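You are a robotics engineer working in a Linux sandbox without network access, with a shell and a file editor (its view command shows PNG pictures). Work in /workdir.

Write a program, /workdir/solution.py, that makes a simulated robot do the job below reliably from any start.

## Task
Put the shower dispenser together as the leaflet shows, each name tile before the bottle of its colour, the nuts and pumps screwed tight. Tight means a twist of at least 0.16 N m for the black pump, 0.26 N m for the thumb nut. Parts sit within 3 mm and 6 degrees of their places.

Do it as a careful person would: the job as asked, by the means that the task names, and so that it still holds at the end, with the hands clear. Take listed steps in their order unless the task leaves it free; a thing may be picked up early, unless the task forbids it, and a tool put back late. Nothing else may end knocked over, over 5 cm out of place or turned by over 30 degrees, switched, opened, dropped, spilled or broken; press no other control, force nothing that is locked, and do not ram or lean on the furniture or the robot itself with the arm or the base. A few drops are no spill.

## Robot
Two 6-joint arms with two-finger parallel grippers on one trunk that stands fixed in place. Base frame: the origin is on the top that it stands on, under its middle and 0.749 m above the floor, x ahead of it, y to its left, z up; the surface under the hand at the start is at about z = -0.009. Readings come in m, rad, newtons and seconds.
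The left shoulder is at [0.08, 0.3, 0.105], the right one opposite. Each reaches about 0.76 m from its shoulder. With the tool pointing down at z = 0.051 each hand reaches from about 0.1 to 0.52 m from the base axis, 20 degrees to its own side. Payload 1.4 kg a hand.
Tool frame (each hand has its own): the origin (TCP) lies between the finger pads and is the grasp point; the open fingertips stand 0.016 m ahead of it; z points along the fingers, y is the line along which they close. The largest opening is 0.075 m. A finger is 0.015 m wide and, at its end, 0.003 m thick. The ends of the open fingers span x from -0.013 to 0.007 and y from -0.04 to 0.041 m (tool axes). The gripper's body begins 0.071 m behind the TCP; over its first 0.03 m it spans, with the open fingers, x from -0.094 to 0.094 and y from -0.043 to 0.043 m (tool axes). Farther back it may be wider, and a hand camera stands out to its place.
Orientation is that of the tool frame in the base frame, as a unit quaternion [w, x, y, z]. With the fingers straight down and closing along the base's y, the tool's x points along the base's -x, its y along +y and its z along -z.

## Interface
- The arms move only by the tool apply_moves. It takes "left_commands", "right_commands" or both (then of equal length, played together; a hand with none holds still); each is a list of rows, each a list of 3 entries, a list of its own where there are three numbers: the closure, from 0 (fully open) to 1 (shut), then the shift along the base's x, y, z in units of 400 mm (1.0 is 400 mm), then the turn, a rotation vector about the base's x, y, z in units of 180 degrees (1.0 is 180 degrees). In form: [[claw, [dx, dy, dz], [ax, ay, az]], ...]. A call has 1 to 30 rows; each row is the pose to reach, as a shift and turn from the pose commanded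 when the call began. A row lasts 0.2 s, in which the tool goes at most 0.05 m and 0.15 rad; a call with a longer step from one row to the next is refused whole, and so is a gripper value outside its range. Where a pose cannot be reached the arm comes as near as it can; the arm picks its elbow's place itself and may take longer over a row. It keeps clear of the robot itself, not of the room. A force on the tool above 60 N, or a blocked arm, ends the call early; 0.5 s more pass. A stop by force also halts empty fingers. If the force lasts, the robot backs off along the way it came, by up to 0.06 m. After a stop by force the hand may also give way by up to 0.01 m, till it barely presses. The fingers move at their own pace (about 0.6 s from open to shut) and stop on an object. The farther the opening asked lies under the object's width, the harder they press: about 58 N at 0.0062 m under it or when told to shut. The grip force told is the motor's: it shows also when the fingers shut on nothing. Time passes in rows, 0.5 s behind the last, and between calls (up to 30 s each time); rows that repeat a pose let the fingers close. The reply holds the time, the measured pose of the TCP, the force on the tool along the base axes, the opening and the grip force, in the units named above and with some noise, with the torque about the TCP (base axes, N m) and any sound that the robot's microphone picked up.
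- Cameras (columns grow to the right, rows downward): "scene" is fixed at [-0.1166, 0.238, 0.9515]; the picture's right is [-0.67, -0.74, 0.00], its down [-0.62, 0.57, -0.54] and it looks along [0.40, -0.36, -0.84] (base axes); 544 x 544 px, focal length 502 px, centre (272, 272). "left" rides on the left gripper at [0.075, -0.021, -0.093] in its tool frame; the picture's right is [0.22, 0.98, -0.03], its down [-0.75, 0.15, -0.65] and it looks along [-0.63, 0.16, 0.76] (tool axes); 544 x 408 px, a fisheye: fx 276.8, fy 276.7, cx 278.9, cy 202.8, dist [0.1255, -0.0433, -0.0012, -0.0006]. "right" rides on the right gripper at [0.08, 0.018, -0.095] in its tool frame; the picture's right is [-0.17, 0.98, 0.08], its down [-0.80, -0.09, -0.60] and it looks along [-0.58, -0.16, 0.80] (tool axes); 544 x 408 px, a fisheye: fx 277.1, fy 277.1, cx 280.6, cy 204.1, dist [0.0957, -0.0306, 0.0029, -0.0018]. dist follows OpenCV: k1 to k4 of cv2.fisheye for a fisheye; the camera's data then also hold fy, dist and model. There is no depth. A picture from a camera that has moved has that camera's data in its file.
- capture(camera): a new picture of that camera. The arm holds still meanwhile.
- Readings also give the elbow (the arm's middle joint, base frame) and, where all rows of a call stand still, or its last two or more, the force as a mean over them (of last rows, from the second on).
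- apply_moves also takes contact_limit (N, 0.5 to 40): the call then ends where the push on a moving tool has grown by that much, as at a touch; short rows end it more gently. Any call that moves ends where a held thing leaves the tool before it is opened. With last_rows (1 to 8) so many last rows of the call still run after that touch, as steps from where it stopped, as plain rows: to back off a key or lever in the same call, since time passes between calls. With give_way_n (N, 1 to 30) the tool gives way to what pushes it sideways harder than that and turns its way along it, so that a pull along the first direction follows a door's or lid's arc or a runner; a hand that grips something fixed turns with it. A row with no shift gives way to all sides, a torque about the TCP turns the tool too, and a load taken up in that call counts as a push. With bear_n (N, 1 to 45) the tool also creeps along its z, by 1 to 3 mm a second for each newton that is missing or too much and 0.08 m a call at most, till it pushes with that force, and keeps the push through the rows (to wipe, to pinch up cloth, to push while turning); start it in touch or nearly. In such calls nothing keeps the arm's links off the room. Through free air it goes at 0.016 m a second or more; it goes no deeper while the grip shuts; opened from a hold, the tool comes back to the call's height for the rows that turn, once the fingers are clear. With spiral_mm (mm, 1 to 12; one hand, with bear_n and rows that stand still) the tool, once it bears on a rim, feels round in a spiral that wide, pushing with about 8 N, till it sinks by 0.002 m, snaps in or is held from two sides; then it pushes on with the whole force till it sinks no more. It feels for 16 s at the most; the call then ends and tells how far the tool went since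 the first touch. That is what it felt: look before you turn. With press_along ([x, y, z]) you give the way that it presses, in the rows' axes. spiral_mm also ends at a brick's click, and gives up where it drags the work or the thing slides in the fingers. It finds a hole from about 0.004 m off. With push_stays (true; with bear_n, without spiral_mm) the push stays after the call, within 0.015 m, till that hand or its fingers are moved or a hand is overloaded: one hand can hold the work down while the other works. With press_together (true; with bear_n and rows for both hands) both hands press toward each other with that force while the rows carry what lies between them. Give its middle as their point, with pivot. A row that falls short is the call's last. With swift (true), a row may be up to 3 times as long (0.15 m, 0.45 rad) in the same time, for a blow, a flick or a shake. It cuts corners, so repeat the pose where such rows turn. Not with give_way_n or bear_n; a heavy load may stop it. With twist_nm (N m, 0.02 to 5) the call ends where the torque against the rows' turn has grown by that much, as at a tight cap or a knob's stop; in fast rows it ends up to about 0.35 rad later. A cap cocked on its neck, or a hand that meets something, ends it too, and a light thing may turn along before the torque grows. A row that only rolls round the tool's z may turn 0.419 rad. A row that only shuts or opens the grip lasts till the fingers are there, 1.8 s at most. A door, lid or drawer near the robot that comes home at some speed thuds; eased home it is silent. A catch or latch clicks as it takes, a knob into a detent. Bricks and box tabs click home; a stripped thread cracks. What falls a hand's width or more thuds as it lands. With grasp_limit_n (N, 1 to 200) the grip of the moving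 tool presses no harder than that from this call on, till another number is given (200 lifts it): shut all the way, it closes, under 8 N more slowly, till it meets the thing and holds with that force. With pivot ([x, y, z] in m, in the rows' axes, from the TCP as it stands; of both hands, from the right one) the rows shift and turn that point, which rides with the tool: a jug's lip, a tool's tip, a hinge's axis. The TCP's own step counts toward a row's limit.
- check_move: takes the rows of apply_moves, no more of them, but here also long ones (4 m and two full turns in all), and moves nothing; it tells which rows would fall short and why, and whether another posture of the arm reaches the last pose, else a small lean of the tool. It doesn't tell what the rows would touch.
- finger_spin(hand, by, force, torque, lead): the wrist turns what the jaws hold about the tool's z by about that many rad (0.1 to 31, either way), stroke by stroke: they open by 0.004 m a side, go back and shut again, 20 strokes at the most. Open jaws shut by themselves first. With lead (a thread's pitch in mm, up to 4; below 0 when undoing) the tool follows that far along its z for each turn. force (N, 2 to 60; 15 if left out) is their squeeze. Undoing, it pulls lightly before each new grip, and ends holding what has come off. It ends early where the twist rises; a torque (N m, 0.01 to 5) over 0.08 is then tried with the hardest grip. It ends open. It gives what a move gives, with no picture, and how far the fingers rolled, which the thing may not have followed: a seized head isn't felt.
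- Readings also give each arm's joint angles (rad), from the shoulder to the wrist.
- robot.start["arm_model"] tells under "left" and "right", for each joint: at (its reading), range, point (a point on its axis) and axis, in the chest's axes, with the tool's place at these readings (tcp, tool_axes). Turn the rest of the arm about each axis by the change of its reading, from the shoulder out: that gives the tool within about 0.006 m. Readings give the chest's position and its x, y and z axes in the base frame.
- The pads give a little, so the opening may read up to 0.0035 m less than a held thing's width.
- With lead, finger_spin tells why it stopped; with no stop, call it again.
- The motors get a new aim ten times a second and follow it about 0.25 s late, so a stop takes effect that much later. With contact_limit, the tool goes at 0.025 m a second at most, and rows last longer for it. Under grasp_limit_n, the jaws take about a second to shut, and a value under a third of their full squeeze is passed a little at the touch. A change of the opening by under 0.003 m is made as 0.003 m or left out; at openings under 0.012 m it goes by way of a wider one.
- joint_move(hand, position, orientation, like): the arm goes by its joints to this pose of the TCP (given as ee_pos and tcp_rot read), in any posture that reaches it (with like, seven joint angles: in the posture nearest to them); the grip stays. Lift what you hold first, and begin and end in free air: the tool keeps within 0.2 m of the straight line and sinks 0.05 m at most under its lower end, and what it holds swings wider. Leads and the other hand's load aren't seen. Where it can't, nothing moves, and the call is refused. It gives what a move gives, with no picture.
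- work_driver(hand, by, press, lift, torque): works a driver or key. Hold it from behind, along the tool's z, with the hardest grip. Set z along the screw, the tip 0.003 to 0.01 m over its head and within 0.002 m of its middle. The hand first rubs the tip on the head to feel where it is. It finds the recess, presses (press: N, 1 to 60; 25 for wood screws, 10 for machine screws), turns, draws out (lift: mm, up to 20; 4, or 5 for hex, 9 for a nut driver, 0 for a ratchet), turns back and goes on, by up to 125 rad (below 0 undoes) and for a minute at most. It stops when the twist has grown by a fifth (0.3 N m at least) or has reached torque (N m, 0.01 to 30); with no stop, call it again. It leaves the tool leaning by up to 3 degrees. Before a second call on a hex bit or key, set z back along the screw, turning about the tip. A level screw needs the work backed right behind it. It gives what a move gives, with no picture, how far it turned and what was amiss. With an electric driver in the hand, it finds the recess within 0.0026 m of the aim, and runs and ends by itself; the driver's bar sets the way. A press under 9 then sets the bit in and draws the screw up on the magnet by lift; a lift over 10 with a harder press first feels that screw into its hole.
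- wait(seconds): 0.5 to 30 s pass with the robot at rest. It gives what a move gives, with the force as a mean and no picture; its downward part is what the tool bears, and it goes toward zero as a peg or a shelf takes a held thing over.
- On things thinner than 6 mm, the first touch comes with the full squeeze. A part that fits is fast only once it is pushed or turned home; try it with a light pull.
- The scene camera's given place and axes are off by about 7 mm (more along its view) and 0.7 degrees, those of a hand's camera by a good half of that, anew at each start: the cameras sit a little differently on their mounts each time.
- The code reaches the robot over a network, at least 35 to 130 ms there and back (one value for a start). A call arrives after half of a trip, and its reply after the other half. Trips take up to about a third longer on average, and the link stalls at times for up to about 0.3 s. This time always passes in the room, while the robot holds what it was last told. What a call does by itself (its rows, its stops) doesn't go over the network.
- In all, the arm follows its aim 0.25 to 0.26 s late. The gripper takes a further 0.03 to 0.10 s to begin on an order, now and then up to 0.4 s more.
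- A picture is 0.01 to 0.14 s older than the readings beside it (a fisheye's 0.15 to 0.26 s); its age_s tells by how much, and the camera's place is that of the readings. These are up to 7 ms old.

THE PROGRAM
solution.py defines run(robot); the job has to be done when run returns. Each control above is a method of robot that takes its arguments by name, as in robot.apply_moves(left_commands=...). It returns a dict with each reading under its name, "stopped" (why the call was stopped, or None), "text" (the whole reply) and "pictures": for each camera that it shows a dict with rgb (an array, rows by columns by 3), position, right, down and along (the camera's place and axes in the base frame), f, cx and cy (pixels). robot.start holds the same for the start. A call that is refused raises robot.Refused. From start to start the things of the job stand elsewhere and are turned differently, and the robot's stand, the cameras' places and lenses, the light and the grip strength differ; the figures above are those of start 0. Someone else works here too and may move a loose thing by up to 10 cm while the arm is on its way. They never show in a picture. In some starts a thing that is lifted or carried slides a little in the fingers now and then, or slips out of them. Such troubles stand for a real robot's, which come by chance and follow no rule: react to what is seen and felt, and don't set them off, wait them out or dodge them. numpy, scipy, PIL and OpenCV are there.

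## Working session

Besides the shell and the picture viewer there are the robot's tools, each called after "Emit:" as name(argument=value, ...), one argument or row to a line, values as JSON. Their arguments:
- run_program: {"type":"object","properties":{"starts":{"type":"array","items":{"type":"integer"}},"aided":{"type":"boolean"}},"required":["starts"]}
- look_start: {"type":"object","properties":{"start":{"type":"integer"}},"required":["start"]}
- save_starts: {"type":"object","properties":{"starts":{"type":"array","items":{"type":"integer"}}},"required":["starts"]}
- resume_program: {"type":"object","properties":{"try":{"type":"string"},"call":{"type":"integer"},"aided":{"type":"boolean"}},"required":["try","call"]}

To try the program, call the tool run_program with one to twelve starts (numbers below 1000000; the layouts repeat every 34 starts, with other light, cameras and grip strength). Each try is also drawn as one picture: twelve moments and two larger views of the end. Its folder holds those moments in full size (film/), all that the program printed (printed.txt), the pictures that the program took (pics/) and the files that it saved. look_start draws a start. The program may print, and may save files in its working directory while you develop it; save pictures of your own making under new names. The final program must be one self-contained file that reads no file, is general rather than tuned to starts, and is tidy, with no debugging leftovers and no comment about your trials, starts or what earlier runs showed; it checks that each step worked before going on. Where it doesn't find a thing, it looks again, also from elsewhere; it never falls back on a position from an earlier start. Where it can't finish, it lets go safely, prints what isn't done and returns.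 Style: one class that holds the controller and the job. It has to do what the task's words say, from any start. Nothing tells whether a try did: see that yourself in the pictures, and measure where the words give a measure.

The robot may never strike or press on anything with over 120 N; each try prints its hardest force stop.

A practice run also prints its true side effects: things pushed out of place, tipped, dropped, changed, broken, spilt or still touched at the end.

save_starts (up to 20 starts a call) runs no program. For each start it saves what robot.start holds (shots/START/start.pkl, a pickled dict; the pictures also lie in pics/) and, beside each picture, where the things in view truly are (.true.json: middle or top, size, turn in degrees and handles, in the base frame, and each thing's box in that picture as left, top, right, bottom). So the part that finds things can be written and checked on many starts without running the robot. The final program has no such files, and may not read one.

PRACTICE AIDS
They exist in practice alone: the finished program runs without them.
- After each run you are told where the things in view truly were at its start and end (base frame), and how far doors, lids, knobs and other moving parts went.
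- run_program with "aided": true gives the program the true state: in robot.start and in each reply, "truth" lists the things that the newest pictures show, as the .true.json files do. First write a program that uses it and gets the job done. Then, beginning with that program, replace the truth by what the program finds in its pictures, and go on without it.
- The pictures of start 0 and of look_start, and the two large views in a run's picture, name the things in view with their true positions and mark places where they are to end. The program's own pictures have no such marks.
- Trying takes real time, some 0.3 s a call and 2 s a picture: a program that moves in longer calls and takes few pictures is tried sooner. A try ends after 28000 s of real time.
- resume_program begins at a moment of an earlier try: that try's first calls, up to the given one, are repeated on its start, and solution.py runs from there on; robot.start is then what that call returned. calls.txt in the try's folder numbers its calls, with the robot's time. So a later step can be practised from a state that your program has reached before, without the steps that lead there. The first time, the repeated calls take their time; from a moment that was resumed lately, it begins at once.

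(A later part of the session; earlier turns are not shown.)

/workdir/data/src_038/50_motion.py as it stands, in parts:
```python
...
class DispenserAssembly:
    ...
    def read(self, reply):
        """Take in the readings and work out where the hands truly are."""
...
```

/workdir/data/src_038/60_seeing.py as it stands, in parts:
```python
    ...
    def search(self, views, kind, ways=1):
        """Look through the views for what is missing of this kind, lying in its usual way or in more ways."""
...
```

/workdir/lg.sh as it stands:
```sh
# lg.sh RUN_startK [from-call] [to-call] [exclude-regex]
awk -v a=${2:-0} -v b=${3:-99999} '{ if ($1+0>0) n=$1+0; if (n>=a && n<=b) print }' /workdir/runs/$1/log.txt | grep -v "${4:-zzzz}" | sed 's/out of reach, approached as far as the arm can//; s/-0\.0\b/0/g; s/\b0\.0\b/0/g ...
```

View /workdir/v/a.jpg

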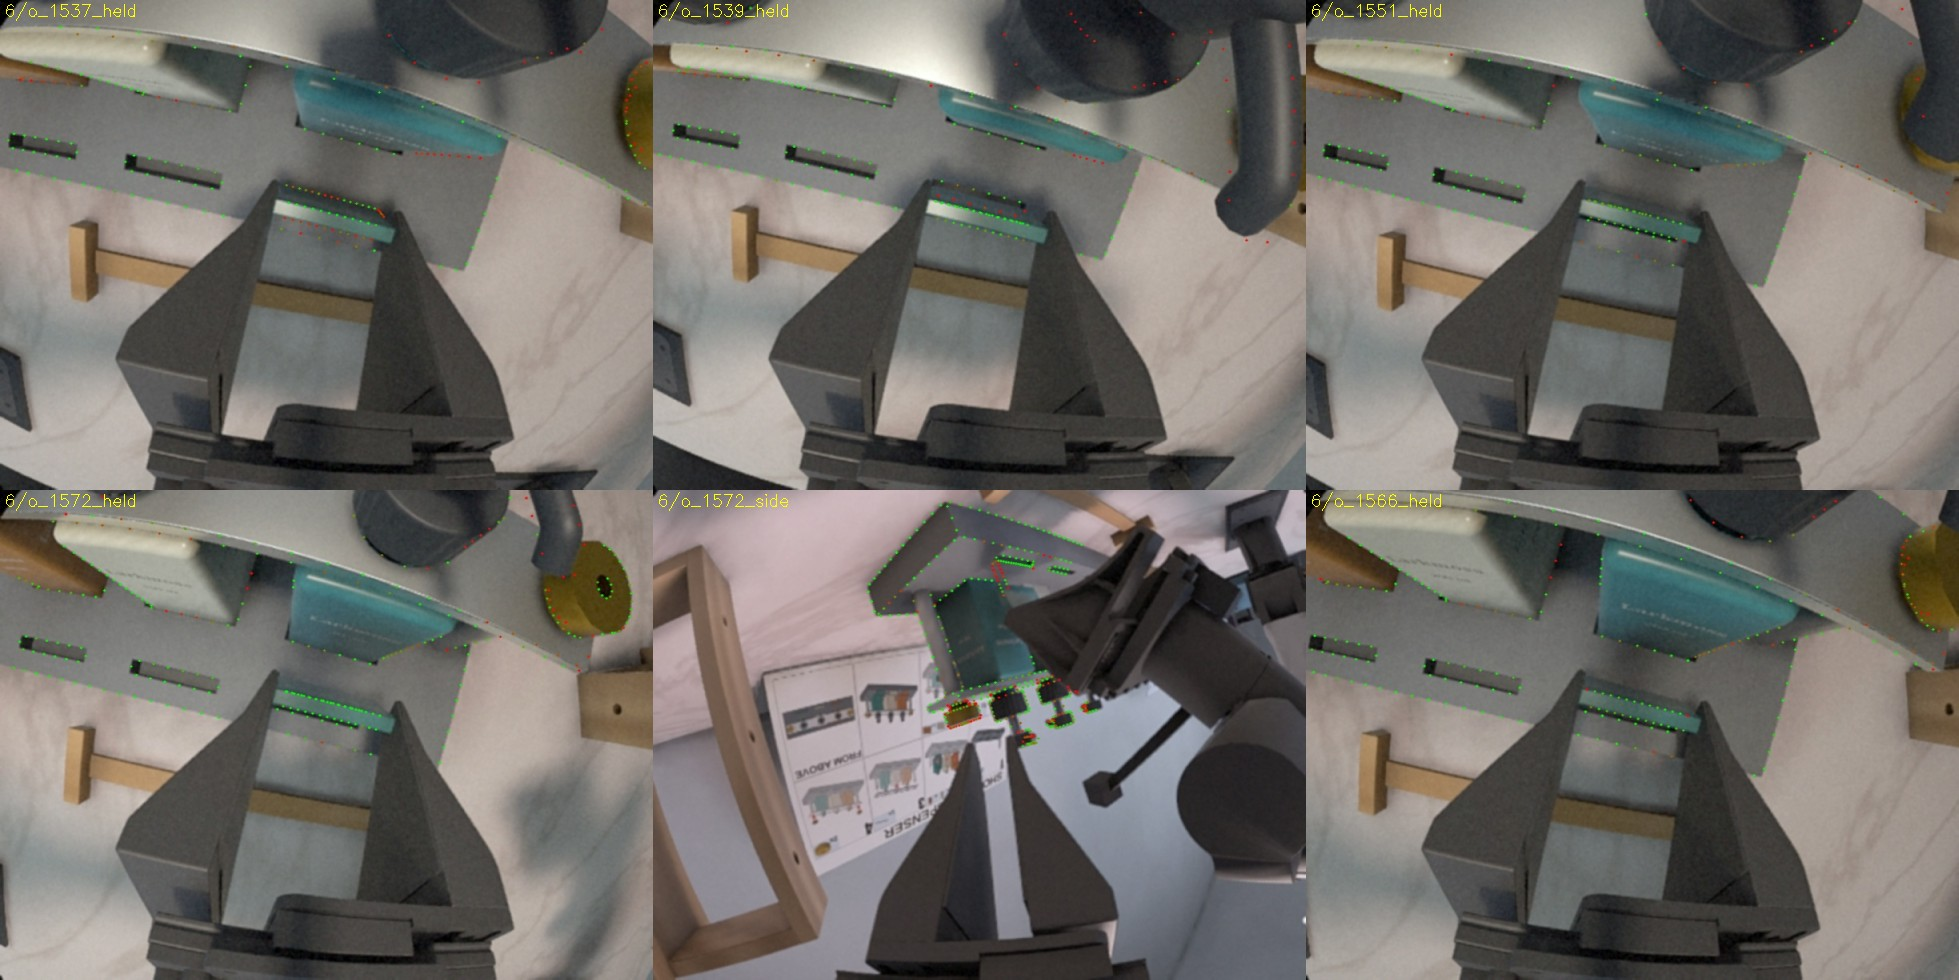

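```bash
cd /workdir && cat src/30_vision.py src/20_shapes.py && cat dev/offl.py
```

```text
# ---------------------------------------------------------------- pictures

def make_view(picture):
    """A picture with its lens and its camera's pose as the robot reads it."""
    pose = shift(*picture["position"])
    left, _, right = np.linalg.svd(np.c_[picture["right"], picture["down"], picture["along"]])
    pose[:3, :3] = left @ right
    return Record(rgb=cv2.GaussianBlur(np.asarray(picture["rgb"], np.uint8), (0, 0), 0.6), pose=pose,
                  focal=np.array([picture["f"], picture["fy"]]),
                  centre=np.array([picture["cx"], picture["cy"]]), bend=np.r_[picture["dist"][::-1], 1])


def project(view, points):
    local = (points - view.pose[:3, 3]) @ view.pose[:3, :3]
    aside = length(local[..., :2]) + 1e-12
    angle = np.arctan2(aside, local[..., 2])
    radius = angle * np.polyval(view.bend, np.minimum(angle ** 2, 2))
    return local[..., :2] * (radius / aside)[..., None] * view.focal + view.centre


def sample(image, pixels, mode=cv2.INTER_LINEAR):
    """The image at an array of pixel positions; zero outside it."""
    if not pixels.size:
        return np.zeros(pixels.shape[:-1] + image.shape[2:], image.dtype)
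    values = cv2.remap(image, pixels.astype(np.float32).reshape(len(pixels), -1, 2), None, mode)
    return values.reshape(pixels.shape[:-1] + image.shape[2:])


def free_mask(view):
    """Non-zero where the picture shows neither the hand nor its own border."""
    mask = np.zeros(view.rgb.shape[:2], np.uint8)
    mask[3:-3, 3:-3] = 1
    rows, columns = np.indices(mask.shape)
    mask[np.hypot(columns - view.centre[0], rows - view.centre[1]) > 1.1 * view.focal[0]] = 0
    tool, opening = view.pose @ invert(view.arm.camera), view.opening
    sections = ((0.016, -0.006, 0.003), (-0.012, -0.03, 0.008), (-0.06, -0.075, 0.028), (-0.08, -0.075, 0.028))
    hulls = [[(x, sign * (opening / 2 + y), z) for z, back, thick in pair for x in (back, 0.0055) for y in (0, thick)]
             for sign in (1, -1) for pair in zip(sections, sections[1:])]
    hulls.append(list(itertools.product((-0.1, 0.005), (-0.06, 0, 0.06), (-0.06, -0.2))))
    for hull in hulls:
        outline = cv2.convexHull(project(view, apply(tool, np.array(hull))).round().astype(np.int32))
        cv2.fillConvexPoly(mask, outline, 0)
    return cv2.erode(mask, np.ones((5, 5), np.uint8))


def in_sight(view, points, blockers=()):
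    """Which points the view shows, given things that may hide them."""
    seen, blockers = sample(view.free, project(view, points), cv2.INTER_NEAREST) > 0, [*blockers, *view.blockers]
    if seen.any() and blockers:
        eye, middle = view.pose[:3, 3], points[seen].mean(0)
        centres = np.array([centre_of(thing) for thing in blockers]) - eye
        along = np.clip(centres @ unit(middle - eye), 0, length(middle - eye))
        aside = length(centres - along[:, None] * unit(middle - eye)) - length(points[seen] - middle).max()
        for thing, distance in zip(blockers, aside):
            if distance < thing.shape.radius:
                seen[seen] = ~hidden_by(thing.shape, thing.pose, eye, points[seen], 0.001)
    return seen


def outline(view, shape, pose, blockers=()):
    """The shape's visible edge points, their outward normals in the picture and their contrasts."""
    eye = (view.pose[:3, 3] - pose[:3, 3]) @ pose[:3, :3]
    points, tangent, face, beyond, rounding, contrast = np.split(shape.edges, [3, 6, 9, 12, 13], 1)
    toward = unit(eye - points)
    outward = np.cross(tangent, toward)
    crease = (dot(beyond, toward) > 0) & (dot(beyond, face) < 0.5)
    seen = (dot(face, toward) >= 0) & (length(outward) > 0.3) & ~(crease & (rounding[:, 0] > 0))
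    seen &= ~(crease & ((dot(beyond, toward) > dot(face, toward)) | contrast.any(1)))
    outward = unit(outward)
    local = points + rounding * outward
    world = apply(pose, local)
    seen[seen] = in_sight(view, world[seen], blockers)
    seen[seen] = ~hidden_by(shape, pose, view.pose[:3, 3], world[seen], -0.0018)
    pixels = project(view, world[seen])
    along = unit(project(view, apply(pose, local[seen] + 1e-4 * tangent[seen])) - pixels)
    return Record(view=view, points=local[seen], pixels=pixels, along=along,
                  normals=along[:, ::-1] * [-1, 1], contrast=contrast[seen], index=np.flatnonzero(seen))


def edge_strength(trace, offsets):
    """For each edge point, how much the picture looks like that edge at offsets along its normal."""
    steps = np.r_[offsets[0] - 1, offsets[0] - 0.5, offsets, offsets[-1] + 0.5, offsets[-1] + 1]
    pixels = trace.pixels[:, None] + steps[:, None] * trace.normals[:, None]
    lanes = np.array([sample(trace.view.rgb, pixels + k * trace.along[:, None]) for k in (-1.5, 0, 1.5)], np.float32)
    lanes /= lanes.mean((0, 2), keepdims=True) + 20
    profile = lanes.mean(0)
    across = profile[:, :-4] - profile[:, 4:]
    lengthwise = length(lanes[0] - lanes[2])[:, 2:-2] / 1.5
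    strength = np.where(trace.contrast.any(1)[:, None], dot(across, trace.contrast[:, None]), length(across))
    free = sample(trace.view.free, pixels[:, 2:-2], cv2.INTER_NEAREST)
    return np.maximum(strength - lengthwise, 0) * free


def edge_candidates(trace, reach, keep=3):
    """Offsets (px) and weights of the best few edges near each edge point."""
    offsets = np.arange(-np.ceil(reach), np.ceil(reach) + 0.1, 0.5)
    strength = edge_strength(trace, offsets)
    before, at, after = strength[:, :-2], strength[:, 1:-1], strength[:, 2:]
    peaks = np.where((at > before) & (at >= after) & (np.minimum(before, after) > 0), at, 0)
    places = offsets[1:-1] + 0.25 * (after - before) / np.maximum(2 * at - before - after, 1e-6) * (peaks > 0)
    best = np.argsort(-peaks, 1)[:, :keep]
    peaks = np.take_along_axis(peaks, best, 1)
    weights = peaks ** 2 / (peaks ** 2 + 0.06 ** 2) * np.sqrt(peaks / (peaks[:, :1] + 1e-9))
    return np.take_along_axis(places, best, 1), weights


def agreement(trace):
    """For each edge point, from 0 to 1, how well an edge in the picture bears it out."""
    places, weights = edge_candidates(trace, 3)
    return (weights * np.exp(-(places / 1.3) ** 2)).max(1)


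def fit_outline(views, shape, pose, spread, reaches, blockers=(), growth=0.0):
    """Move the shape until its outline lies on edges of the pictures.

    spread (6 x n) spans the likely steps from the given pose, and growth is the likely
    change in size; reaches (m) says how far to look for edges in each round. Gives the
    pose, the factor in size, the number of edge points in sight, and the share found of
    all of them and of those whose contrast is known.
    """
    spread = np.block([[spread, np.zeros((6, 1))], [np.zeros(spread.shape[1]), growth]])
    moved = np.zeros(spread.shape[1])
    start, pieces = pose, [(shape.solids, shape.edges)]
    for reach in reaches:
        traces = [t for t in (outline(v, shape, pose, blockers) for v in views) if len(t.points) > 3]
        if not traces:
            break
        for trace in traces:
            world = apply(pose, trace.points)
            span = max(2.0, reach * trace.view.focal[0] / length(world - trace.view.pose[:3, 3]).mean())
            trace.places, trace.weights = edge_candidates(trace, span)
            slope = dot(project(trace.view, world + 1e-4 * np.eye(3)[:, None]) - trace.pixels, trace.normals).T / 1e-4
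            lever = world - pose[:3, 3]
            trace.slope = np.c_[slope, np.cross(lever, slope), dot(lever, slope)] @ spread
            trace.span = np.full((len(world), 1), span)
        slope, places, weights, span = (np.vstack([getattr(t, name) for t in traces])
                                        for name in ("slope", "places", "weights", "span"))
        step = np.zeros_like(moved)
        for share in (0.7, 0.5, 0.35, 0.25, 0.25):
            width = np.maximum(share * span, 0.7)
            pull = weights * np.exp(-0.5 * ((places - (slope @ step)[:, None]) / width) ** 2)
            pull /= (pull.sum(1, keepdims=True) + 0.3) * width ** 2
            step = np.linalg.solve(slope.T @ (slope * pull.sum(1)[:, None]) + np.eye(len(step)),
                                   slope.T @ dot(pull, places) - moved)
        moved += step
        pose, shape = nudge(start, spread[:6] @ moved), make_shape(pieces, 1 + spread[6] @ moved)
    traces = [outline(view, shape, pose, blockers) for view in views]
    found, marked = np.hstack([(agreement(trace), trace.contrast.any(1)) for trace in traces] + [([], [])])
    return Record(pose=pose, factor=1 + spread[6] @ moved, count=len(found), share=found.sum() / (len(found) + 5),
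                  marked_share=found @ marked / (marked.sum() + 5))
# ---------------------------------------------------------------- shapes
# A piece is a pair (solids, edges).
# A solid is a row: centre, half sizes, and 0 for a box, 2 for a cylinder along z or 3 for a ball.
# An edge sample is a row: point, tangent (anticlockwise round its face), normal of
# its face, normal of the face beyond, rounding radius, and the colour weights by
# which the inside stands out from the outside (zero if that isn't known).

ANY, DARK, LIGHT, YELLOW = (0, 0, 0), (-0.58, -0.58, -0.58), (0.58, 0.58, 0.58), (0.7, 0.35, -1.05)


def edge_rows(points, tangent, face, beyond, rounding, contrast):
    columns = [np.broadcast_to(c, points.shape) for c in (points, tangent, face, beyond)]
    return np.c_[np.hstack(columns), np.full(len(points), rounding), np.broadcast_to(contrast, points.shape)]


def line(start, end, face, beyond, step, rounding=0.0, contrast=ANY):
    start, end = np.asarray(start, float), np.asarray(end, float)
    count = max(1, round(length(end - start) / step))
    points = start + (np.arange(count)[:, None] + 0.5) / count * (end - start)
    return edge_rows(points, unit(end - start), face, beyond, rounding, contrast)


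def rim(centre, radius, facing=1, contrast=DARK, flat=True, count=16):
    """A circle that faces up or down: a hole in a face (flat) or a cylinder's end."""
    radial = turn("z", np.arange(count) * 2 * np.pi / count)[:, :3, 0]
    points, face, tangent = centre + radius * radial, facing * Z, np.cross(facing * Z, radial)
    edges = edge_rows(points, tangent, face, face if flat else radial, 0, contrast)
    if not flat:
        edges = np.r_[edges, edge_rows(points, -tangent, radial, face, 0, contrast)]
    return np.zeros((0, 7)), edges


def recess(centre, size_x, size_y, step, contrast=DARK):
    """The rim of a rectangular recess in a face that looks up."""
    corners = centre + np.array([(1, 1, 0), (-1, 1, 0), (-1, -1, 0), (1, -1, 0)]) * [size_x / 2, size_y / 2, 0]
    return np.zeros((0, 7)), np.vstack([line(corners[i - 1], corners[i], Z, Z, step, 0, contrast) for i in range(4)])


def box(centre, size, step, rounding=0.0, contrast=ANY):
    half = np.array(size) / 2
    edges = []
    for face, beyond in itertools.permutations([X, Y, Z, -X, -Y, -Z], 2):
        along = np.cross(face, beyond) * (half - rounding)
        if along.any():
            middle = centre + (face + beyond) * (half - rounding)
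            edges.append(line(middle - along, middle + along, face, beyond, step, rounding, contrast))
    return np.array([[*centre, *half, 0]]), np.vstack(edges)


def cylinder(x, y, bottom, top, radius, step, contrast=ANY, ends=(1, -1), count=16):
    low, high = np.array([x, y, bottom]), np.array([x, y, top])
    edges = [line(a, b, 0 * Z, 0 * Z, step, radius, contrast) for a, b in ((low, high), (high, low))]
    edges += [rim(high if end > 0 else low, radius, end, contrast, False, count)[1] for end in ends]
    return np.array([[*(low + high) / 2, radius, radius, (top - bottom) / 2, 2]]), np.vstack(edges)


def cluster(balls):
    return np.c_[balls[:, [0, 1, 2, 3, 3, 3]], np.full(len(balls), 3)], np.zeros((0, 16))


def make_shape(pieces, scale=1.0):
    solids, edges = (np.vstack(rows) for rows in zip(*pieces))
    solids[:, :6] *= scale
    edges[:, [0, 1, 2, 12]] *= scale
    low, high = (solids[:, :3] - solids[:, 3:6]).min(0), (solids[:, :3] + solids[:, 3:6]).max(0)
    return Record(solids=solids, edges=edges, low=low, high=high, centre=(low + high) / 2,
                  radius=length(high - low) / 2)


def moved(shape, offset):
    """The shape as a piece of a larger one."""
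    return shape.solids + np.r_[offset, np.zeros(4)], shape.edges + np.r_[offset, np.zeros(13)]


def centre_of(thing):
    return thing.pose[:3, :3] @ thing.shape.centre + thing.pose[:3, 3]


def corners_of(thing):
    """The eight corners of each of the thing's solids."""
    signs = np.array(grid(*[(-1, 1)] * 3)).T
    return apply(thing.pose, thing.shape.solids[:, None, :3] + signs * thing.shape.solids[:, None, 3:6])


def distance_to(solids, points):
    """Signed distance of points from the solids."""
    nearest = np.full(len(points), np.inf)
    for solid in solids:
        outside, curved = np.abs(points - solid[:3]) - solid[3:6], int(solid[6])
        if curved:
            outside = np.c_[length(points[:, :curved] - solid[:curved]) - solid[3], outside[:, curved:]]
        nearest = np.minimum(nearest, length(np.maximum(outside, 0)) + np.minimum(outside.max(1), 0))
    return nearest


def clearance(balls, thing):
    """For each row of balls (x, y, z, radius), its distance from the thing, if that is under 0.04."""
    shape, distance = thing.shape, np.full(balls.shape[:2], 0.04)
    local = (balls[..., :3] - thing.pose[:3, 3]) @ thing.pose[:3, :3]
    outside = np.abs(local - shape.centre) - (shape.high - shape.centre)
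    near = np.maximum(np.maximum(outside[..., 0], outside[..., 1]), outside[..., 2]) < balls[..., 3] + 0.04
    if near.any():
        distance[near] = distance_to(shape.solids, local[near]) - balls[near, 3]
    return distance.min(1)


def hidden_by(shape, pose, eye, points, margin):
    """Which points the shape, grown by the margin, hides from the eye."""
    origin = (eye - pose[:3, 3]) @ pose[:3, :3] - shape.solids[:, :3]
    ray = ((points - eye) @ pose[:3, :3] + 1e-9)[:, None]
    half = np.maximum(shape.solids[:, 3:6] + margin, 1e-4)
    middle, spread = -origin / ray, np.abs(half / ray)
    enter, leave = (middle - spread).max(-1), (middle + spread).min(-1)
    square = dot(ray[..., :2], ray[..., :2])
    middle = -dot(ray[..., :2], origin[:, :2]) / square
    spread = middle ** 2 - (dot(origin[:, :2], origin[:, :2]) - half[:, 0] ** 2) / square
    spread = np.where(shape.solids[:, 6] > 0, np.sqrt(np.maximum(spread, 0)), np.inf)
    enter, leave = np.maximum(enter, middle - spread), np.minimum(leave, middle + spread)
    reached = np.minimum(leave, enter + 5 * max(margin, 0) / length(ray))
    return ((enter < leave) & (leave > 0) & (reached < 1)).any(1)
from harness import *
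def captures(run):
    C=[int(l.split()[0]) for l in open('/workdir/runs/%s/calls.txt'%run) if 'capture' in l]
    F=sorted(glob.glob('/workdir/runs/%s/pics/*.png'%run),key=lambda f:int(f.split('/')[-1].split('_')[0]))
    return dict(zip(C,F[-len(C):]))
def view_of(j,f,opening=.045):
    p=json.load(open(f[:-3]+'json'));p['rgb']=cv2.imread(f)[...,::-1];arm=j.arms['right' in f]
    v=make_view(p);r=joint_angles(arm.stated_base,v.pose@invert(arm.stated_camera))
    v.arm,v.opening,v.reading=arm,opening,r;v.pose=tool_pose(arm.base,r+error_terms(r,0)@arm.trim[JOINT_TRIMS])@arm.camera
    v.free,v.blockers=free_mask(v),[];return v
def plain(ck):
    j,n,T=load(ck);j.__class__=DispenserAssembly
    for a in j.arms: a.drag=0.
    for t in j.things:
        if not isinstance(t.failures,list): t.failures=[]
    return j,n,T
```

```bash
cd /workdir
cat > dev/t_jump.py <<'E'
import sys,re,glob,numpy as np
LOW={'tile':.016,'pump':.1315-.085,'nut':.1266,'bottle':.008,'bar':.114}
for run in sys.argv[1:]:
  for f in sorted(glob.glob('/workdir/runs/%s_start*/log.txt'%run)):
    L=open(f).read().split('\n');s=1;last=None;n=0
    for l in L:
        m=re.search(r'STOCK s=([\d.]+)',l)
        if m:s=float(m[1])
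        m=re.search(r'TAKE (\w+) (\w+) cost \S+ lean (\S+) w(\d+)',l)
        if m:kind,lean,w=m[1],m[3],m[4];n=0
        if ' stand1 ' in l:n+=1
        m=re.search(r'held ([\d.]+) \[(.*)\|(.*)\]',l)
        if m:last=(m[1],np.array(m[2].split(),float),np.array(m[3].split(),float))
        m=re.search(r'^(\d+) .*OVER kin (\S+) \[(.*)\|(.*)\].*\((\S+) (\S+)\) foot (\S+) yaw \S+ tilt (\S+)',l)
        if m and last:
            true=float(m[7])-LOW[kind]*s*1e3;kin=float(m[2]);p=np.array(m[3].split(),float);exy=p[:2]-[float(m[5]),float(m[6])]
            jump=np.linalg.norm(last[1])>3.5 or abs(last[2][1])>5
            if jump or abs(p[2]-true)>4: print(f.split('/')[-2],m[1],kind,'lean',lean,'views',n,'share',last[0],'JUMP' if jump else '    ',last[1],last[2][1],'z err before %.0f after %.0f'%(kin-true,p[2]-true),'xy',exy.round(0) if kind!='pump' else '')
            n=0
E
python dev/t_jump.py 037 038 | cut -c1-170; grep -h "TAKE tile" runs/038*/log.txt | awk '{print $9,$10}' | sort | uniq -c
```

```text
037_start1 504 pump lean 60 views 2 share 0.64 JUMP [-3.8  0.3  1.8] -1.8 z err before 5 after 1 xy 
037_start16 192 bottle lean -10 views 1 share 0.58      [ 0.  -0.  -0.2] -0.1 z err before 4 after 4 xy [1. 1.]
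037_start16 206 bottle lean -10 views 1 share 0.58      [ 0.1 -0.1 -0.1] -0.0 z err before 4 after 4 xy [0. 1.]
037_start16 218 bottle lean -10 views 1 share 0.59      [ 0.3 -0.1 -0.1] 0.1 z err before 5 after 5 xy [-0. -2.]
037_start16 1348 tile lean -35 views 2 share 0.72 JUMP [ 3.7 -0.6  2.3] 1.4 z err before 5 after 1 xy [ 0. -0.]
037_start16 1557 tile lean 25 views 2 share 0.60      [-0.4 -0.3  0. ] -0.6 z err before 5 after 5 xy [-5. -1.]
037_start33 258 bar lean -20 views 1 share 0.76      [ 0.6 -0.2 -0.8] -0.1 z err before 5 after 4 xy [ 0. -0.]
037_start33 259 bar lean -20 views 1 share 0.73      [ 0. -0. -0.] -0.0 z err before 4 after 4 xy [ 0. -0.]
037_start4 232 bottle lean -0 views 1 share 0.45      [ 0.1 -0.  -0.7] -0.5 z err before 4 after 4 xy [1. 2.]
037_start4 245 bottle lean -0 views 1 share 0.59 JUMP [-4.   1.2 -0.5] -2.2 z err before 4 after 5 xy [-2. -3.]
037_start4 252 bottle lean -0 views 2 share 0.66 JUMP [ 2.8 -0.9  3.9] 3.1 z err before 6 after 2 xy [2. 1.]
037_start4 493 pump lean -70 views 2 share 0.39      [-0.3  0.8  1. ] 2.0 z err before 7 after 6 xy 
037_start4 496 pump lean -70 views 2 share 0.40      [-0.3 -0.   0.2] 0.4 z err before 8 after 8 xy 
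037_start4 502 pump lean -70 views 2 share 0.37      [-0.1 -0.1  0.3] -0.0 z err before 8 after 7 xy 
037_start4 513 pump lean -70 views 2 share 0.30      [-0.2 -0.4  0.1] -0.2 z err before 6 after 8 xy 
037_start4 519 pump lean -70 views 2 share 0.28      [-0.7 -0.1 -0.7] 0.5 z err before 7 after 7 xy 
037_start4 522 pump lean -70 views 2 share 0.29      [-0.1 -0.1 -0.2] 0.2 z err before 9 after 7 xy 
037_start4 535 pump lean -70 views 2 share 0.32      [ 0.2 -0.   0.2] 0.5 z err before 6 after 7 xy 
037_start4 538 pump lean -70 views 2 share 0.31      [-0.2 -0.1 -0.4] -0.5 z err before 7 after 6 xy 
037_start4 551 pump lean -70 views 2 share 0.29      [0.5 0.1 0.5] 0.5 z err before 7 after 7 xy 
037_start4 554 pump lean -70 views 2 share 0.30      [-0.3 -0.1 -0.2] -0.2 z err before 7 after 6 xy 
037_start4 567 pump lean -70 views 2 share 0.30      [0.1 0.1 0. ] 0.4 z err before 6 after 7 xy 
037_start4 570 pump lean -70 views 2 share 0.30      [ 0.2 -0.  -0.1] -0.1 z err before 8 after 7 xy 
037_start4 583 pump lean -70 views 2 share 0.29      [-0.4  0.  -0.1] -0.1 z err before 6 after 7 xy 
037_start4 586 pump lean -70 views 2 share 0.30      [ 0.  -0.1 -0.1] 0.2 z err before 8 after 7 xy 
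037_start4 599 pump lean -70 views 2 share 0.30      [0.4 0.1 0.3] 0.3 z err before 6 after 7 xy 
037_start4 602 pump lean -70 views 2 share 0.30      [-0.2 -0.  -0. ] -0.0 z err before 8 after 7 xy 
037_start4 615 pump lean -70 views 2 share 0.31      [ 0.1  0.  -0.1] 0.2 z err before 6 after 7 xy 
037_start4 618 pump lean -70 views 2 share 0.29      [-0.  -0.1 -0.1] 0.2 z err before 7 after 6 xy 
037_start4 631 pump lean -70 views 2 share 0.27      [ 0.  -0.   0.4] -0.1 z err before 5 after 7 xy 
037_start4 637 pump lean -70 views 2 share 0.52 JUMP [7.1 1.1 2.1] -4.9 z err before 9 after 2 xy 
037_start4 837 pump lean -80 views 2 share 0.72 JUMP [-3.7  1.1 -0.8] 0.2 z err before -7 after -0 xy 
038_start1 165 bottle lean -20 views 1 share 0.44      [-0.5 -0.4 -0.9] 0.7 z err before 3 after 4 xy [ 3. -2.]
038_start1 276 bar lean -10 views 1 share 0.64      [-0.3 -0.  -0.2] -0.3 z err before 6 after 5 xy [0. 0.]
038_start1 277 bar lean -10 views 1 share 0.66      [-0.1 -0.1 -0. ] 0.0 z err before 5 after 5 xy [0. 0.]
038_start1 290 bar lean -10 views 1 share 0.67      [ 0.1 -0.   0.1] -0.3 z err before 6 after 6 xy [ 1. -0.]
038_start1 1384 tile lean 35 views 2 share 0.69 JUMP [-5.8  0.9 10.7] 2.7 z err before 2 after -10 xy [1. 1.]
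038_start1 1387 tile lean 35 views 2 share 0.68      [-0.6  0.6  1.6] 0.9 z err before -9 after -11 xy [1. 2.]
038_start1 1400 tile lean 35 views 2 share 0.66      [-1.   1.3  0.7] -0.8 z err before -12 after -12 xy [2. 2.]
038_start10 1053 pump lean -88 views 2 share 0.64      [ 0.5 -0.  -2.5] -0.9 z err before 3 after 6 xy 
038_start10 1057 pump lean -88 views 2 share 0.69      [-0.1  0.   0.4] -0.2 z err before 5 after 5 xy 
038_start10 1480 tile lean -45 views 2 share 0.80 JUMP [-7.1  0.3 -5.6] 0.9 z err before -6 after 0 xy [0. 0.]
038_start11 1290 pump lean -70 views 2 share 0.57      [-0.1 -0.   0.2] -0.0 z err before 4 after 4 xy 
038_start11 1619 pump lean -70 views 2 share 0.54 JUMP [ 0.3  0.8 -4.5] 8.0 z err before -1 after 2 xy 
038_start11 1643 pump lean -70 views 2 share 0.49      [-0.3 -0.2  1. ] -0.9 z err before 5 after 4 xy 
038_start12 291 bar lean -10 views 1 share 0.69      [-0.4 -0.1 -0.3] 0.3 z err before 6 after 6 xy [0. 1.]
038_start12 292 bar lean -10 views 1 share 0.71      [ 0. -0.  0.] -0.0 z err before 6 after 6 xy [0. 1.]
038_start12 304 bar lean -10 views 1 share 0.70      [-0.   0.   0.1] -0.2 z err before 4 after 4 xy [-1. -0.]
038_start12 1422 tile lean 35 views 2 share 0.70 JUMP [ 2.9 -2.2 -0.2] 4.7 z err before -3 after -1 xy [-2.  4.]
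038_start13 162 bottle lean -10 views 1 share 0.51 JUMP [ 8.6  0.5 -1.2] 7.5 z err before 1 after 1 xy [ -0. -10.]
038_start13 176 bottle lean -10 views 1 share 0.56 JUMP [-5.  -1.2 -3.8] -0.9 z err before 2 after 7 xy [2. 3.]
038_start13 190 bottle lean -10 views 1 share 0.58      [-0.1  0.   0.2] -0.0 z err before 8 after 7 xy [2. 2.]
038_start13 203 bottle lean -10 views 1 share 0.53      [-0.3  0.1  0.5] -0.6 z err before 6 after 6 xy [2. 4.]
038_start13 217 bottle lean -10 views 1 share 0.52      [-0.2  0.1  0.2] -0.2 z err before 6 after 7 xy [1. 4.]
038_start13 223 bottle lean -10 views 1 share 0.55      [-0.1 -0.1  0.3] -0.3 z err before 7 after 6 xy [2. 3.]
038_start13 233 bottle lean -10 views 1 share 0.53      [-0.3  0.   0.4] -0.6 z err before 6 after 6 xy [2. 4.]
038_start13 242 bottle lean -10 views 2 share 0.75 JUMP [-2.3 -0.7  2.7] -4.7 z err before 5 after 3 xy [2. 6.]
038_start13 320 bottle lean -10 views 1 share 0.68 JUMP [-4.  -0.4  0.7] -0.8 z err before -1 after -0 xy [-4.  2.]
038_start13 1703 tile lean -35 views 2 share 0.67 JUMP [ 6.1  0.1 -4.5] 13.3 z err before 0 after 0 xy [-0. -8.]
038_start16 207 bottle lean -0 views 1 share 0.61 JUMP [ 8.7 -0.5  8.4] 3.6 z err before 18 after 10 xy [-6.  2.]
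038_start16 217 bottle lean -0 views 1 share 0.63      [ 0.5 -0.   0.3] 0.5 z err before 10 after 10 xy [-7.  2.]
038_start16 230 bottle lean -0 views 1 share 0.61      [-0.1  0.1  0.3] 0.0 z err before 12 after 12 xy [-12.  -0.]
038_start16 232 bottle lean -0 views 1 share 0.64      [-0.2  0.   0.3] -0.0 z err before 8 after 7 xy [-3.  0.]
038_start16 246 bottle lean -0 views 1 share 0.64      [-0.2  0.   0.3] -0.1 z err before 7 after 7 xy [-4. -1.]
038_start16 260 bottle lean -0 views 1 share 0.64      [-0.3  0.   0.3] -0.1 z err before 7 after 7 xy [-3. -1.]
038_start16 274 bottle lean -0 views 1 share 0.67      [-0.4  0.   0.3] -0.2 z err before 7 after 6 xy [-3. -0.]
038_start16 286 bottle lean -0 views 1 share 0.65      [-0.1  0.   0.2] -0.0 z err before 8 after 8 xy [-6. -3.]
038_start16 293 bottle lean -0 views 2 share 0.76 JUMP [-2.3  0.3  5.9] 0.3 z err before 7 after 0 xy [-0.  1.]
038_start2 217 bottle lean 45 views 1 share 0.82      [1.3 0.6 1.2] 1.7 z err before 2 after 5 xy [3. 4.]
038_start2 518 bar lean -30 views 1 share 0.64      [-0.2 -0.2 -0.2] 0.3 z err before 7 after 5 xy [1. 0.]
038_start2 519 bar lean -30 views 1 share 0.67      [ 0.1  0.  -0. ] 0.0 z err before 5 after 5 xy [1. 0.]
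038_start2 1568 tile lean -35 views 2 share 0.61 JUMP [ 4.1  0.1 -2.8] 9.6 z err before 1 after 1 xy [-1. -6.]
038_start2 1589 tile lean -45 views 2 share 0.78 JUMP [-4.8  0.6 -5.4] 1.8 z err before -7 after -0 xy [-0.  0.]
038_start5 185 bottle lean -10 views 1 share 0.63      [1.5 0.4 0.7] -0.2 z err before 7 after 7 xy [ 1. -0.]
038_start5 187 bottle lean -10 views 1 share 0.67      [-0.   0.2  1.1] -1.2 z err before 7 after 6 xy [ 1. -1.]
038_start5 200 bottle lean -10 views 1 share 0.64      [ 0.9 -0.3  0.6] 0.1 z err before 5 after 4 xy [-0. -2.]
038_start5 261 bar lean -20 views 1 share 0.77      [-0.1  0.1 -0.2] -0.1 z err before 4 after 5 xy [-1.  0.]
038_start5 262 bar lean -20 views 1 share 0.77      [ 0.   0.  -0.1] 0.0 z err before 5 after 5 xy [-1.  0.]
038_start5 274 bar lean -20 views 1 share 0.77      [ 0.   0.1 -0. ] -0.1 z err before 4 after 4 xy [-0. -1.]
038_start5 313 nut lean 10 views 2 share 0.44 JUMP [ 4.1 -0.1  0.5] 13.6 z err before -0 after 0 xy [-5.  0.]
038_start5 328 nut lean 10 views 2 share 0.22      [-0.4  0.1  0.4] 0.2 z err before 5 after 4 xy [-3.  1.]
038_start5 335 nut lean 10 views 2 share 0.23      [ 0.8 -0.2 -1.3] 0.7 z err before 4 after 5 xy [-4.  0.]
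038_start5 347 nut lean 10 views 2 share 0.23      [-0.2  0.1 -0.1] 0.6 z err before 5 after 6 xy [-3.  1.]
038_start5 357 nut lean 10 views 2 share 0.23      [ 0.6 -0.2 -0.7] 0.7 z err before 5 after 6 xy [-3.  1.]
038_start5 897 pump lean -60 views 2 share 0.66 JUMP [-1.2  0.1  4.2] -4.0 z err before 4 after 3 xy 
038_start5 1495 tile lean -35 views 2 share 0.67 JUMP [ 5.4 -0.4 -4.4] 13.0 z err before -1 after 0 xy [ 1. -6.]
038_start6 274 bar lean -10 views 1 share 0.74      [0.1 0.  0.1] 0.0 z err before 7 after 6 xy [-0. -0.]
038_start6 275 bar lean -10 views 1 share 0.73      [-0.1  0.  -0. ] 0.1 z err before 6 after 6 xy [-0. -0.]
038_start6 281 bar lean -10 views 1 share 0.68      [-0.2 -0.1  0.1] -0.1 z err before 4 after 4 xy [0. 0.]
038_start6 1539 tile lean 25 views 1 share 0.80 JUMP [-7.4  0.  -2.8] -12.5 z err before -2 after -3 xy [ 0. -7.]
038_start6 1553 tile lean 25 views 1 share 0.76      [-0.4 -0.1  0. ] -0.4 z err before -4 after -5 xy [ 1. -2.]
038_start6 1566 tile lean 25 views 1 share 0.78      [-0.2  0.2  0.6] 0.0 z err before -6 after -6 xy [ 2. -2.]
038_start6 1572 tile lean 25 views 2 share 0.74 JUMP [-5.9 -1.6  7.9] 0.1 z err before -5 after -15 xy [ 1. -2.]
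038_start6 1578 tile lean 25 views 2 share 0.63      [-1.7 -0.9  0.9] -1.2 z err before -16 after -18 xy [-0. -3.]
038_start6 1589 tile lean 25 views 2 share 0.62      [-0.  -1.9 -0.4] -0.4 z err before -17 after -17 xy [-2. -4.]
038_start6 1594 tile lean 25 views 2 share 0.65 JUMP [-0.  -3.3 -1.2] -1.3 z err before -17 after -16 xy [-6. -4.]
038_start6 1599 tile lean 25 views 2 share 0.60      [-1.1 -1.8  0.9] -0.5 z err before -16 after -17 xy [-6. -5.]
038_start6 1612 tile lean 25 views 2 share 0.68      [0.5 0.9 1. ] 1.1 z err before -17 after -17 xy [-4. -3.]
038_start9 310 bar lean -20 views 1 share 0.73      [ 0.   0.  -0.1] 0.1 z err before 4 after 4 xy [-0. -1.]
038_start9 322 bar lean -20 views 1 share 0.75      [-0.2  0.2  0. ] 0.0 z err before 4 after 5 xy [-2. -1.]
      1 -15 w47
      1 -15 w6
      1 -25 w43
      1 -25 w45
      3 -25 w46
      1 -35 w43
      2 -35 w44
      6 -35 w45
      8 -35 w46
      4 -35 w47
      1 -45 w44
      2 -45 w45
      1 -45 w46
      5 -45 w47
      2 -45 w50
      1 15 w45
      2 15 w6
      1 25 w43
      1 25 w45
      3 25 w46
      1 25 w47
      1 35 w45
      1 35 w47
      1 85 w45
```

```bash
cd /workdir && ./lg.sh 038_start10 1455 1481 'stand1'; echo; ./lg.sh 038_start2 1540 1590 'stand1\|settle'; echo; ./lg.sh 038_start16 185 208 stand1; echo;  ./lg.sh 038_start13 1690 1715 'stand1\|settle'
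```

```text
1457 t3044 held 0.67 [0 -0.1 -0.1 | 0 0.3 -0.5]
1457 t3044 OVER kin 6.6 [-0.9 -0.4 7.3 | -4.0 2.1 1.0] teal tile (-0 -0) foot 23 yaw 181 tilt 3
1457 t3044 PECK tile mouth 13.0 1 True
1467 t3068 stand2 0.55 n306 [-5.0 -1.6 -1.2 | -0.2 0 -0.2] z 1.1
1467 t3068 SEATED teal tile (-0 -0) foot 17 yaw 180 tilt 0 want foot 17
1467 t3068 TAKE tile left cost 3.8 lean -45 w50 [0.179 0.498 0.001] 
1471 t3079 refit1 tile 0.39 [-0.4 3.4 1.0 | 0 0 0] true off 9 tilt 0/0
1472 t3080 settle 1 [1.9 -2.1 1.0 | 0.4 -0.1 -0.1] -> [-1.5 0.7 -1.8 | 0.4 0.1 0.5]
1473 t3083 settle 0 [0 0.8 1.9 | 0.2 -0.1 0.1] -> [0 0.8 1.9 | 0.2 -0.1 0.1]
1474 t3084 width 48.8 of 49.7
1480 t3098 held 0.80 [-7.1 0.3 -5.6 | -0.2 0.9 0.3]
1480 t3098 OVER kin 24.3 [4.0 -3.8 31.2 | -1.0 0 -0.3] cream tile (4 -4) foot 48 yaw 0 tilt 1

1547 t3153 held 0.64 [-0.1 0.1 0 | 0.2 0 0.2]
1547 t3153 OVER kin 17.9 [0.7 -2.2 17.2 | -0.2 0.1 -0.5] teal tile (1 -2) foot 32 yaw 178 tilt 1
1562 t3173 held 0.63 [-0.1 0 0.1 | 0.1 0 0.2]
1562 t3173 OVER kin 17.0 [-1.2 -1.8 17.3 | 0.1 0.4 -0.3] teal tile (-1 -2) foot 32 yaw 179 tilt 1
1568 t3181 held 0.61 [4.1 0.1 -2.8 | 0.1 9.6 1.2]
1568 t3181 OVER kin 3.3 [-0.2 -5.6 3.4 | -9.4 0.8 -0.7] teal tile (1 -0) foot 18 yaw 179 tilt 2
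1568 t3181 PECK tile mouth 11.5 3 True
1577 t3203 stand2 0.59 n275 [0.3 1.0 0.8 | 0.1 -0.3 0] z 0.8
1577 t3203 SEATED teal tile (1 1) foot 15 yaw 180 tilt 0 want foot 15
1577 t3203 TAKE tile left cost 4.1 lean -45 w44 [ 0.328  0.274 -0.   ] 
1581 t3214 refit1 tile 0.53 [-0.5 -0.3 -0.8 | 0 0 0] true off 3 tilt 0/0
1583 t3218 width 43.0 of 44.1
1589 t3231 held 0.78 [-4.8 0.6 -5.4 | 0 1.8 0.3]
1589 t3231 OVER kin 23.4 [-3.5 -2.9 30.6 | -1.7 0.8 -0.2] orange tile (-3 -3) foot 46 yaw 180 tilt 1

188 t436 settle 9 [1.5 -1.7 4.2 | 0.3 0.9 -1.7] -> [0.1 -0.4 1.0 | 0.3 1.8 -0.8]
191 t440 held 0.62 [-0.2 0 0.1 | 0 -0.2 0]
191 t440 OVER kin 7.7 [0.1 -1.4 7.6 | -2.4 1.1 -0.9] orange bottle (0 1) foot 14 yaw 90 tilt 2
191 t440 PECK bottle mouth 18.8 1 True
199 t454 stand2 0.72 n583 [-0.7 -0.7 0.4 | 0 0 0] z 0.2
199 t454 SEATED orange bottle (-0 -1) foot 7 yaw 91 tilt 0 want foot 8
199 t454 TAKE bottle left cost 2.1 lean -0 w45 [0.301 0.502 0.001] 
202 t460 refit1 bottle 0.84 [0.4 -0.1 0.1 | 0 0 0.1] true off 1 tilt 0/0
202 t460 settle 0 [0.4 1.0 1.3 | 0.3 -0.2 -0.5] -> [0.4 1.0 1.3 | 0.3 -0.2 -0.5]
203 t463 settle 0 [-0.6 0.2 1.0 | 0 0.3 -0.4] -> [-0.6 0.2 1.0 | 0 0.3 -0.4]
204 t464 width 44.8 of 44.6
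207 t472 held 0.61 [8.7 -0.5 8.4 | 0 3.6 0]
207 t472 OVER kin 35.7 [-4.3 5.5 27.0 | 1.5 2.5 0.2] cream bottle (2 4) foot 25 yaw 1 tilt 4

1691 t3425 held 0.70 [1.2 0 -2.0 | 0.5 0.5 0.4]
1691 t3425 OVER kin 26.7 [-1.6 -0.2 28.4 | -0.2 -0.4 -0.8] teal tile (-0 -2) foot 45 yaw 180 tilt 1
1695 t3429 held 0.70 [0.1 0 -0.4 | -0.5 0.1 -0.6]
1695 t3429 OVER kin 18.7 [0.3 -0.2 18.6 | -0.6 -0.4 1.1] teal tile (1 -1) foot 35 yaw 181 tilt 0
1703 t3440 held 0.67 [6.1 0.1 -4.5 | 0 13.3 0.2]
1703 t3440 OVER kin 1.0 [-0.3 -7.7 1.4 | -13.9 -0.1 0.2] teal tile (0 -0) foot 17 yaw 180 tilt 0
1703 t3440 PECK tile mouth 12.0 1 True
1713 t3465 stand2 0.56 n239 [-0.2 -0.7 0.6 | 0 0.7 -0.3] z 1.0
1713 t3465 SEATED teal tile (-0 1) foot 17 yaw 180 tilt 0 want foot 16
1713 t3465 TAKE tile left cost 3.3 lean -45 w46 [0.391 0.086 0.005] 
```

```bash
cd /workdir && grep -n "left the tool\|not in the fingers" runs/0*/log.txt | grep -v MISHAP.*left.the | cut -c1-170; echo; ./lg.sh 038_start12 1545 1600 'stand1\|refit3'
```

```text
runs/018_start1/log.txt:150:   #393 apply_moves stopped in row 5 (right hand): the held thing left the tool; the commanded pose is now the measured one
runs/026_start1/log.txt:6:   #209 apply_moves stopped in row 5 (left hand): the held thing left the tool; the commanded pose is now the measured one
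runs/029_start6/log.txt:489:   #1370 apply_moves stopped in row 5 (left hand): the held thing left the tool; the commanded pose is now the measured one
runs/029_start8/log.txt:494:   #1289 apply_moves stopped in row 2 (right hand): the held thing left the tool; the commanded pose is now the measured one
runs/029_start9/log.txt:227:649 t1080 MISHAP nut the nut is not in the fingers as it should be @ advance take check_grip
runs/034_start16/log.txt:676:1333 t2496 MISHAP pump the pump is not in the fingers as it should be @ advance screw stroke take check_grip
runs/034_start16/log.txt:724:   #1424 apply_moves heard: thud | stopped in row 16 (left hand): the held thing left the tool; the commanded pose is now the measured one
runs/034_start16/log.txt:735:1547 t2951 MISHAP tile the tile is not in the fingers as it should be @ advance take check_grip
runs/035_start1/log.txt:178:   #399 apply_moves stopped in row 6 (right hand): the held thing left the tool; the commanded pose is now the measured one
runs/037_start16/log.txt:111:   #331 apply_moves stopped in row 7 (left hand): the held thing left the tool; the commanded pose is now the measured one
runs/038_start9/log.txt:847:   #1654 apply_moves heard: thud, thud | stopped in row 15 (left hand): the held thing left the tool; the commanded pose is now the measured o

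1545 t3178 settle 25 [-2.5 0.3 0.5 | 2.3 -2.7 -0.9] -> [7.4 -5.4 5.6 | 0.1 -5.4 2.3]
   #1546 apply_moves left hand : row 1 (row 1: the arm would meet the other arm; short by 0.008 m and 0.035 rad)
   #1548 REFUSED joint_move it found no way there; nothing moved
   #1549 apply_moves left hand : row 1 (row 1: the arm would meet the other arm; short by 0.007 m and 0.017 rad)
   #1551 REFUSED joint_move it found no way there; nothing moved
   #1552 apply_moves left hand : row 1 (row 1: the arm would meet the other arm; short by 0.011 m and 0 rad)
   #1554 REFUSED joint_move it found no way there; nothing moved
1557 t3185 held 0.59 [1.6 0.2 -0.3 | 0 1.8 -0.3]
1557 t3185 OVER kin 40.2 [2.2 5.2 40.8 | 1.6 -1.1 0.6] orange tile (1 -5) foot 57 yaw 2 tilt 27
   #1558 apply_moves left hand : row 1 (row 1: the arm would meet the other arm; short by 0.025 m and 0.07 rad)
   #1560 REFUSED joint_move it found no way there; nothing moved
   #1561 apply_moves left hand : row 1 (row 1: the arm would meet the other arm; short by 0.038 m and 0.087 rad)
   #1563 REFUSED joint_move it found no way there; nothing moved
   #1564 apply_moves left hand : row 1 (row 1: the arm would meet the other arm; short by 0.021 m and 0.07 rad)
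   #1566 REFUSED joint_move it found no way there; nothing moved
   #1567 apply_moves left hand : row 1 (row 1: the arm would meet the other arm; short by 0.02 m and 0.07 rad)
   #1569 REFUSED joint_move it found no way there; nothing moved
   #1570 apply_moves left hand : row 1 (row 1: the arm would meet the other arm; short by 0.02 m and 0.087 rad)
   #1572 REFUSED joint_move it found no way there; nothing moved
   #1573 apply_moves left hand : row 1 (row 1: the arm would meet the other arm; short by 0.021 m and 0.087 rad)
   #1575 REFUSED joint_move it found no way there; nothing moved
   #1576 apply_moves left hand : row 1 (row 1: the arm would meet the other arm; short by 0.021 m and 0.087 rad)
   #1578 REFUSED joint_move it found no way there; nothing moved
   #1579 apply_moves left hand : row 1 (row 1: the arm would meet the other arm; short by 0.02 m and 0.087 rad)
   #1581 REFUSED joint_move it found no way there; nothing moved
   #1582 apply_moves left hand : row 1 (row 1: the arm would meet the other arm; short by 0.021 m and 0.087 rad)
   #1584 REFUSED joint_move it found no way there; nothing moved
1584 t3200 settle 27 [6.2 -1.7 25.7 | -0.5 -1.4 0.6] -> [6.2 -1.7 25.7 | -0.5 -1.4 0.6]
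   #1585 apply_moves left hand : row 1 (row 1: the arm would meet the other arm; short by 0.016 m and 0.052 rad)
   #1587 REFUSED joint_move it found no way there; nothing moved
1587 t3202 MISHAP tile the left arm falls short @ advance fit insert peck dip follow send
   #1588 apply_moves right hand : row 1 (row 1: the arm would meet the other arm; short by 0.009 m and 0.035 rad)
   #1589 REFUSED joint_move it found no way there; nothing moved
1590 t3204 MISHAP free the right arm falls short
   #1591 apply_moves right hand : row 1 (row 1: the arm would meet the other arm; short by 0.006 m and 0.035 rad)
   #1592 REFUSED joint_move it found no way there; nothing moved
1593 t3205 MISHAP free the right arm falls short
   #1594 apply_moves right hand : row 1 (row 1: the arm would meet the other arm; short by 0.004 m and 0.017 rad)
   #1595 REFUSED joint_move it found no way there; nothing moved
1596 t3207 MISHAP free the right arm falls short
1600 t3226 held 0.49 [-0.4 0.9 -0.6 | -1.0 -1.6 -1.5]
```

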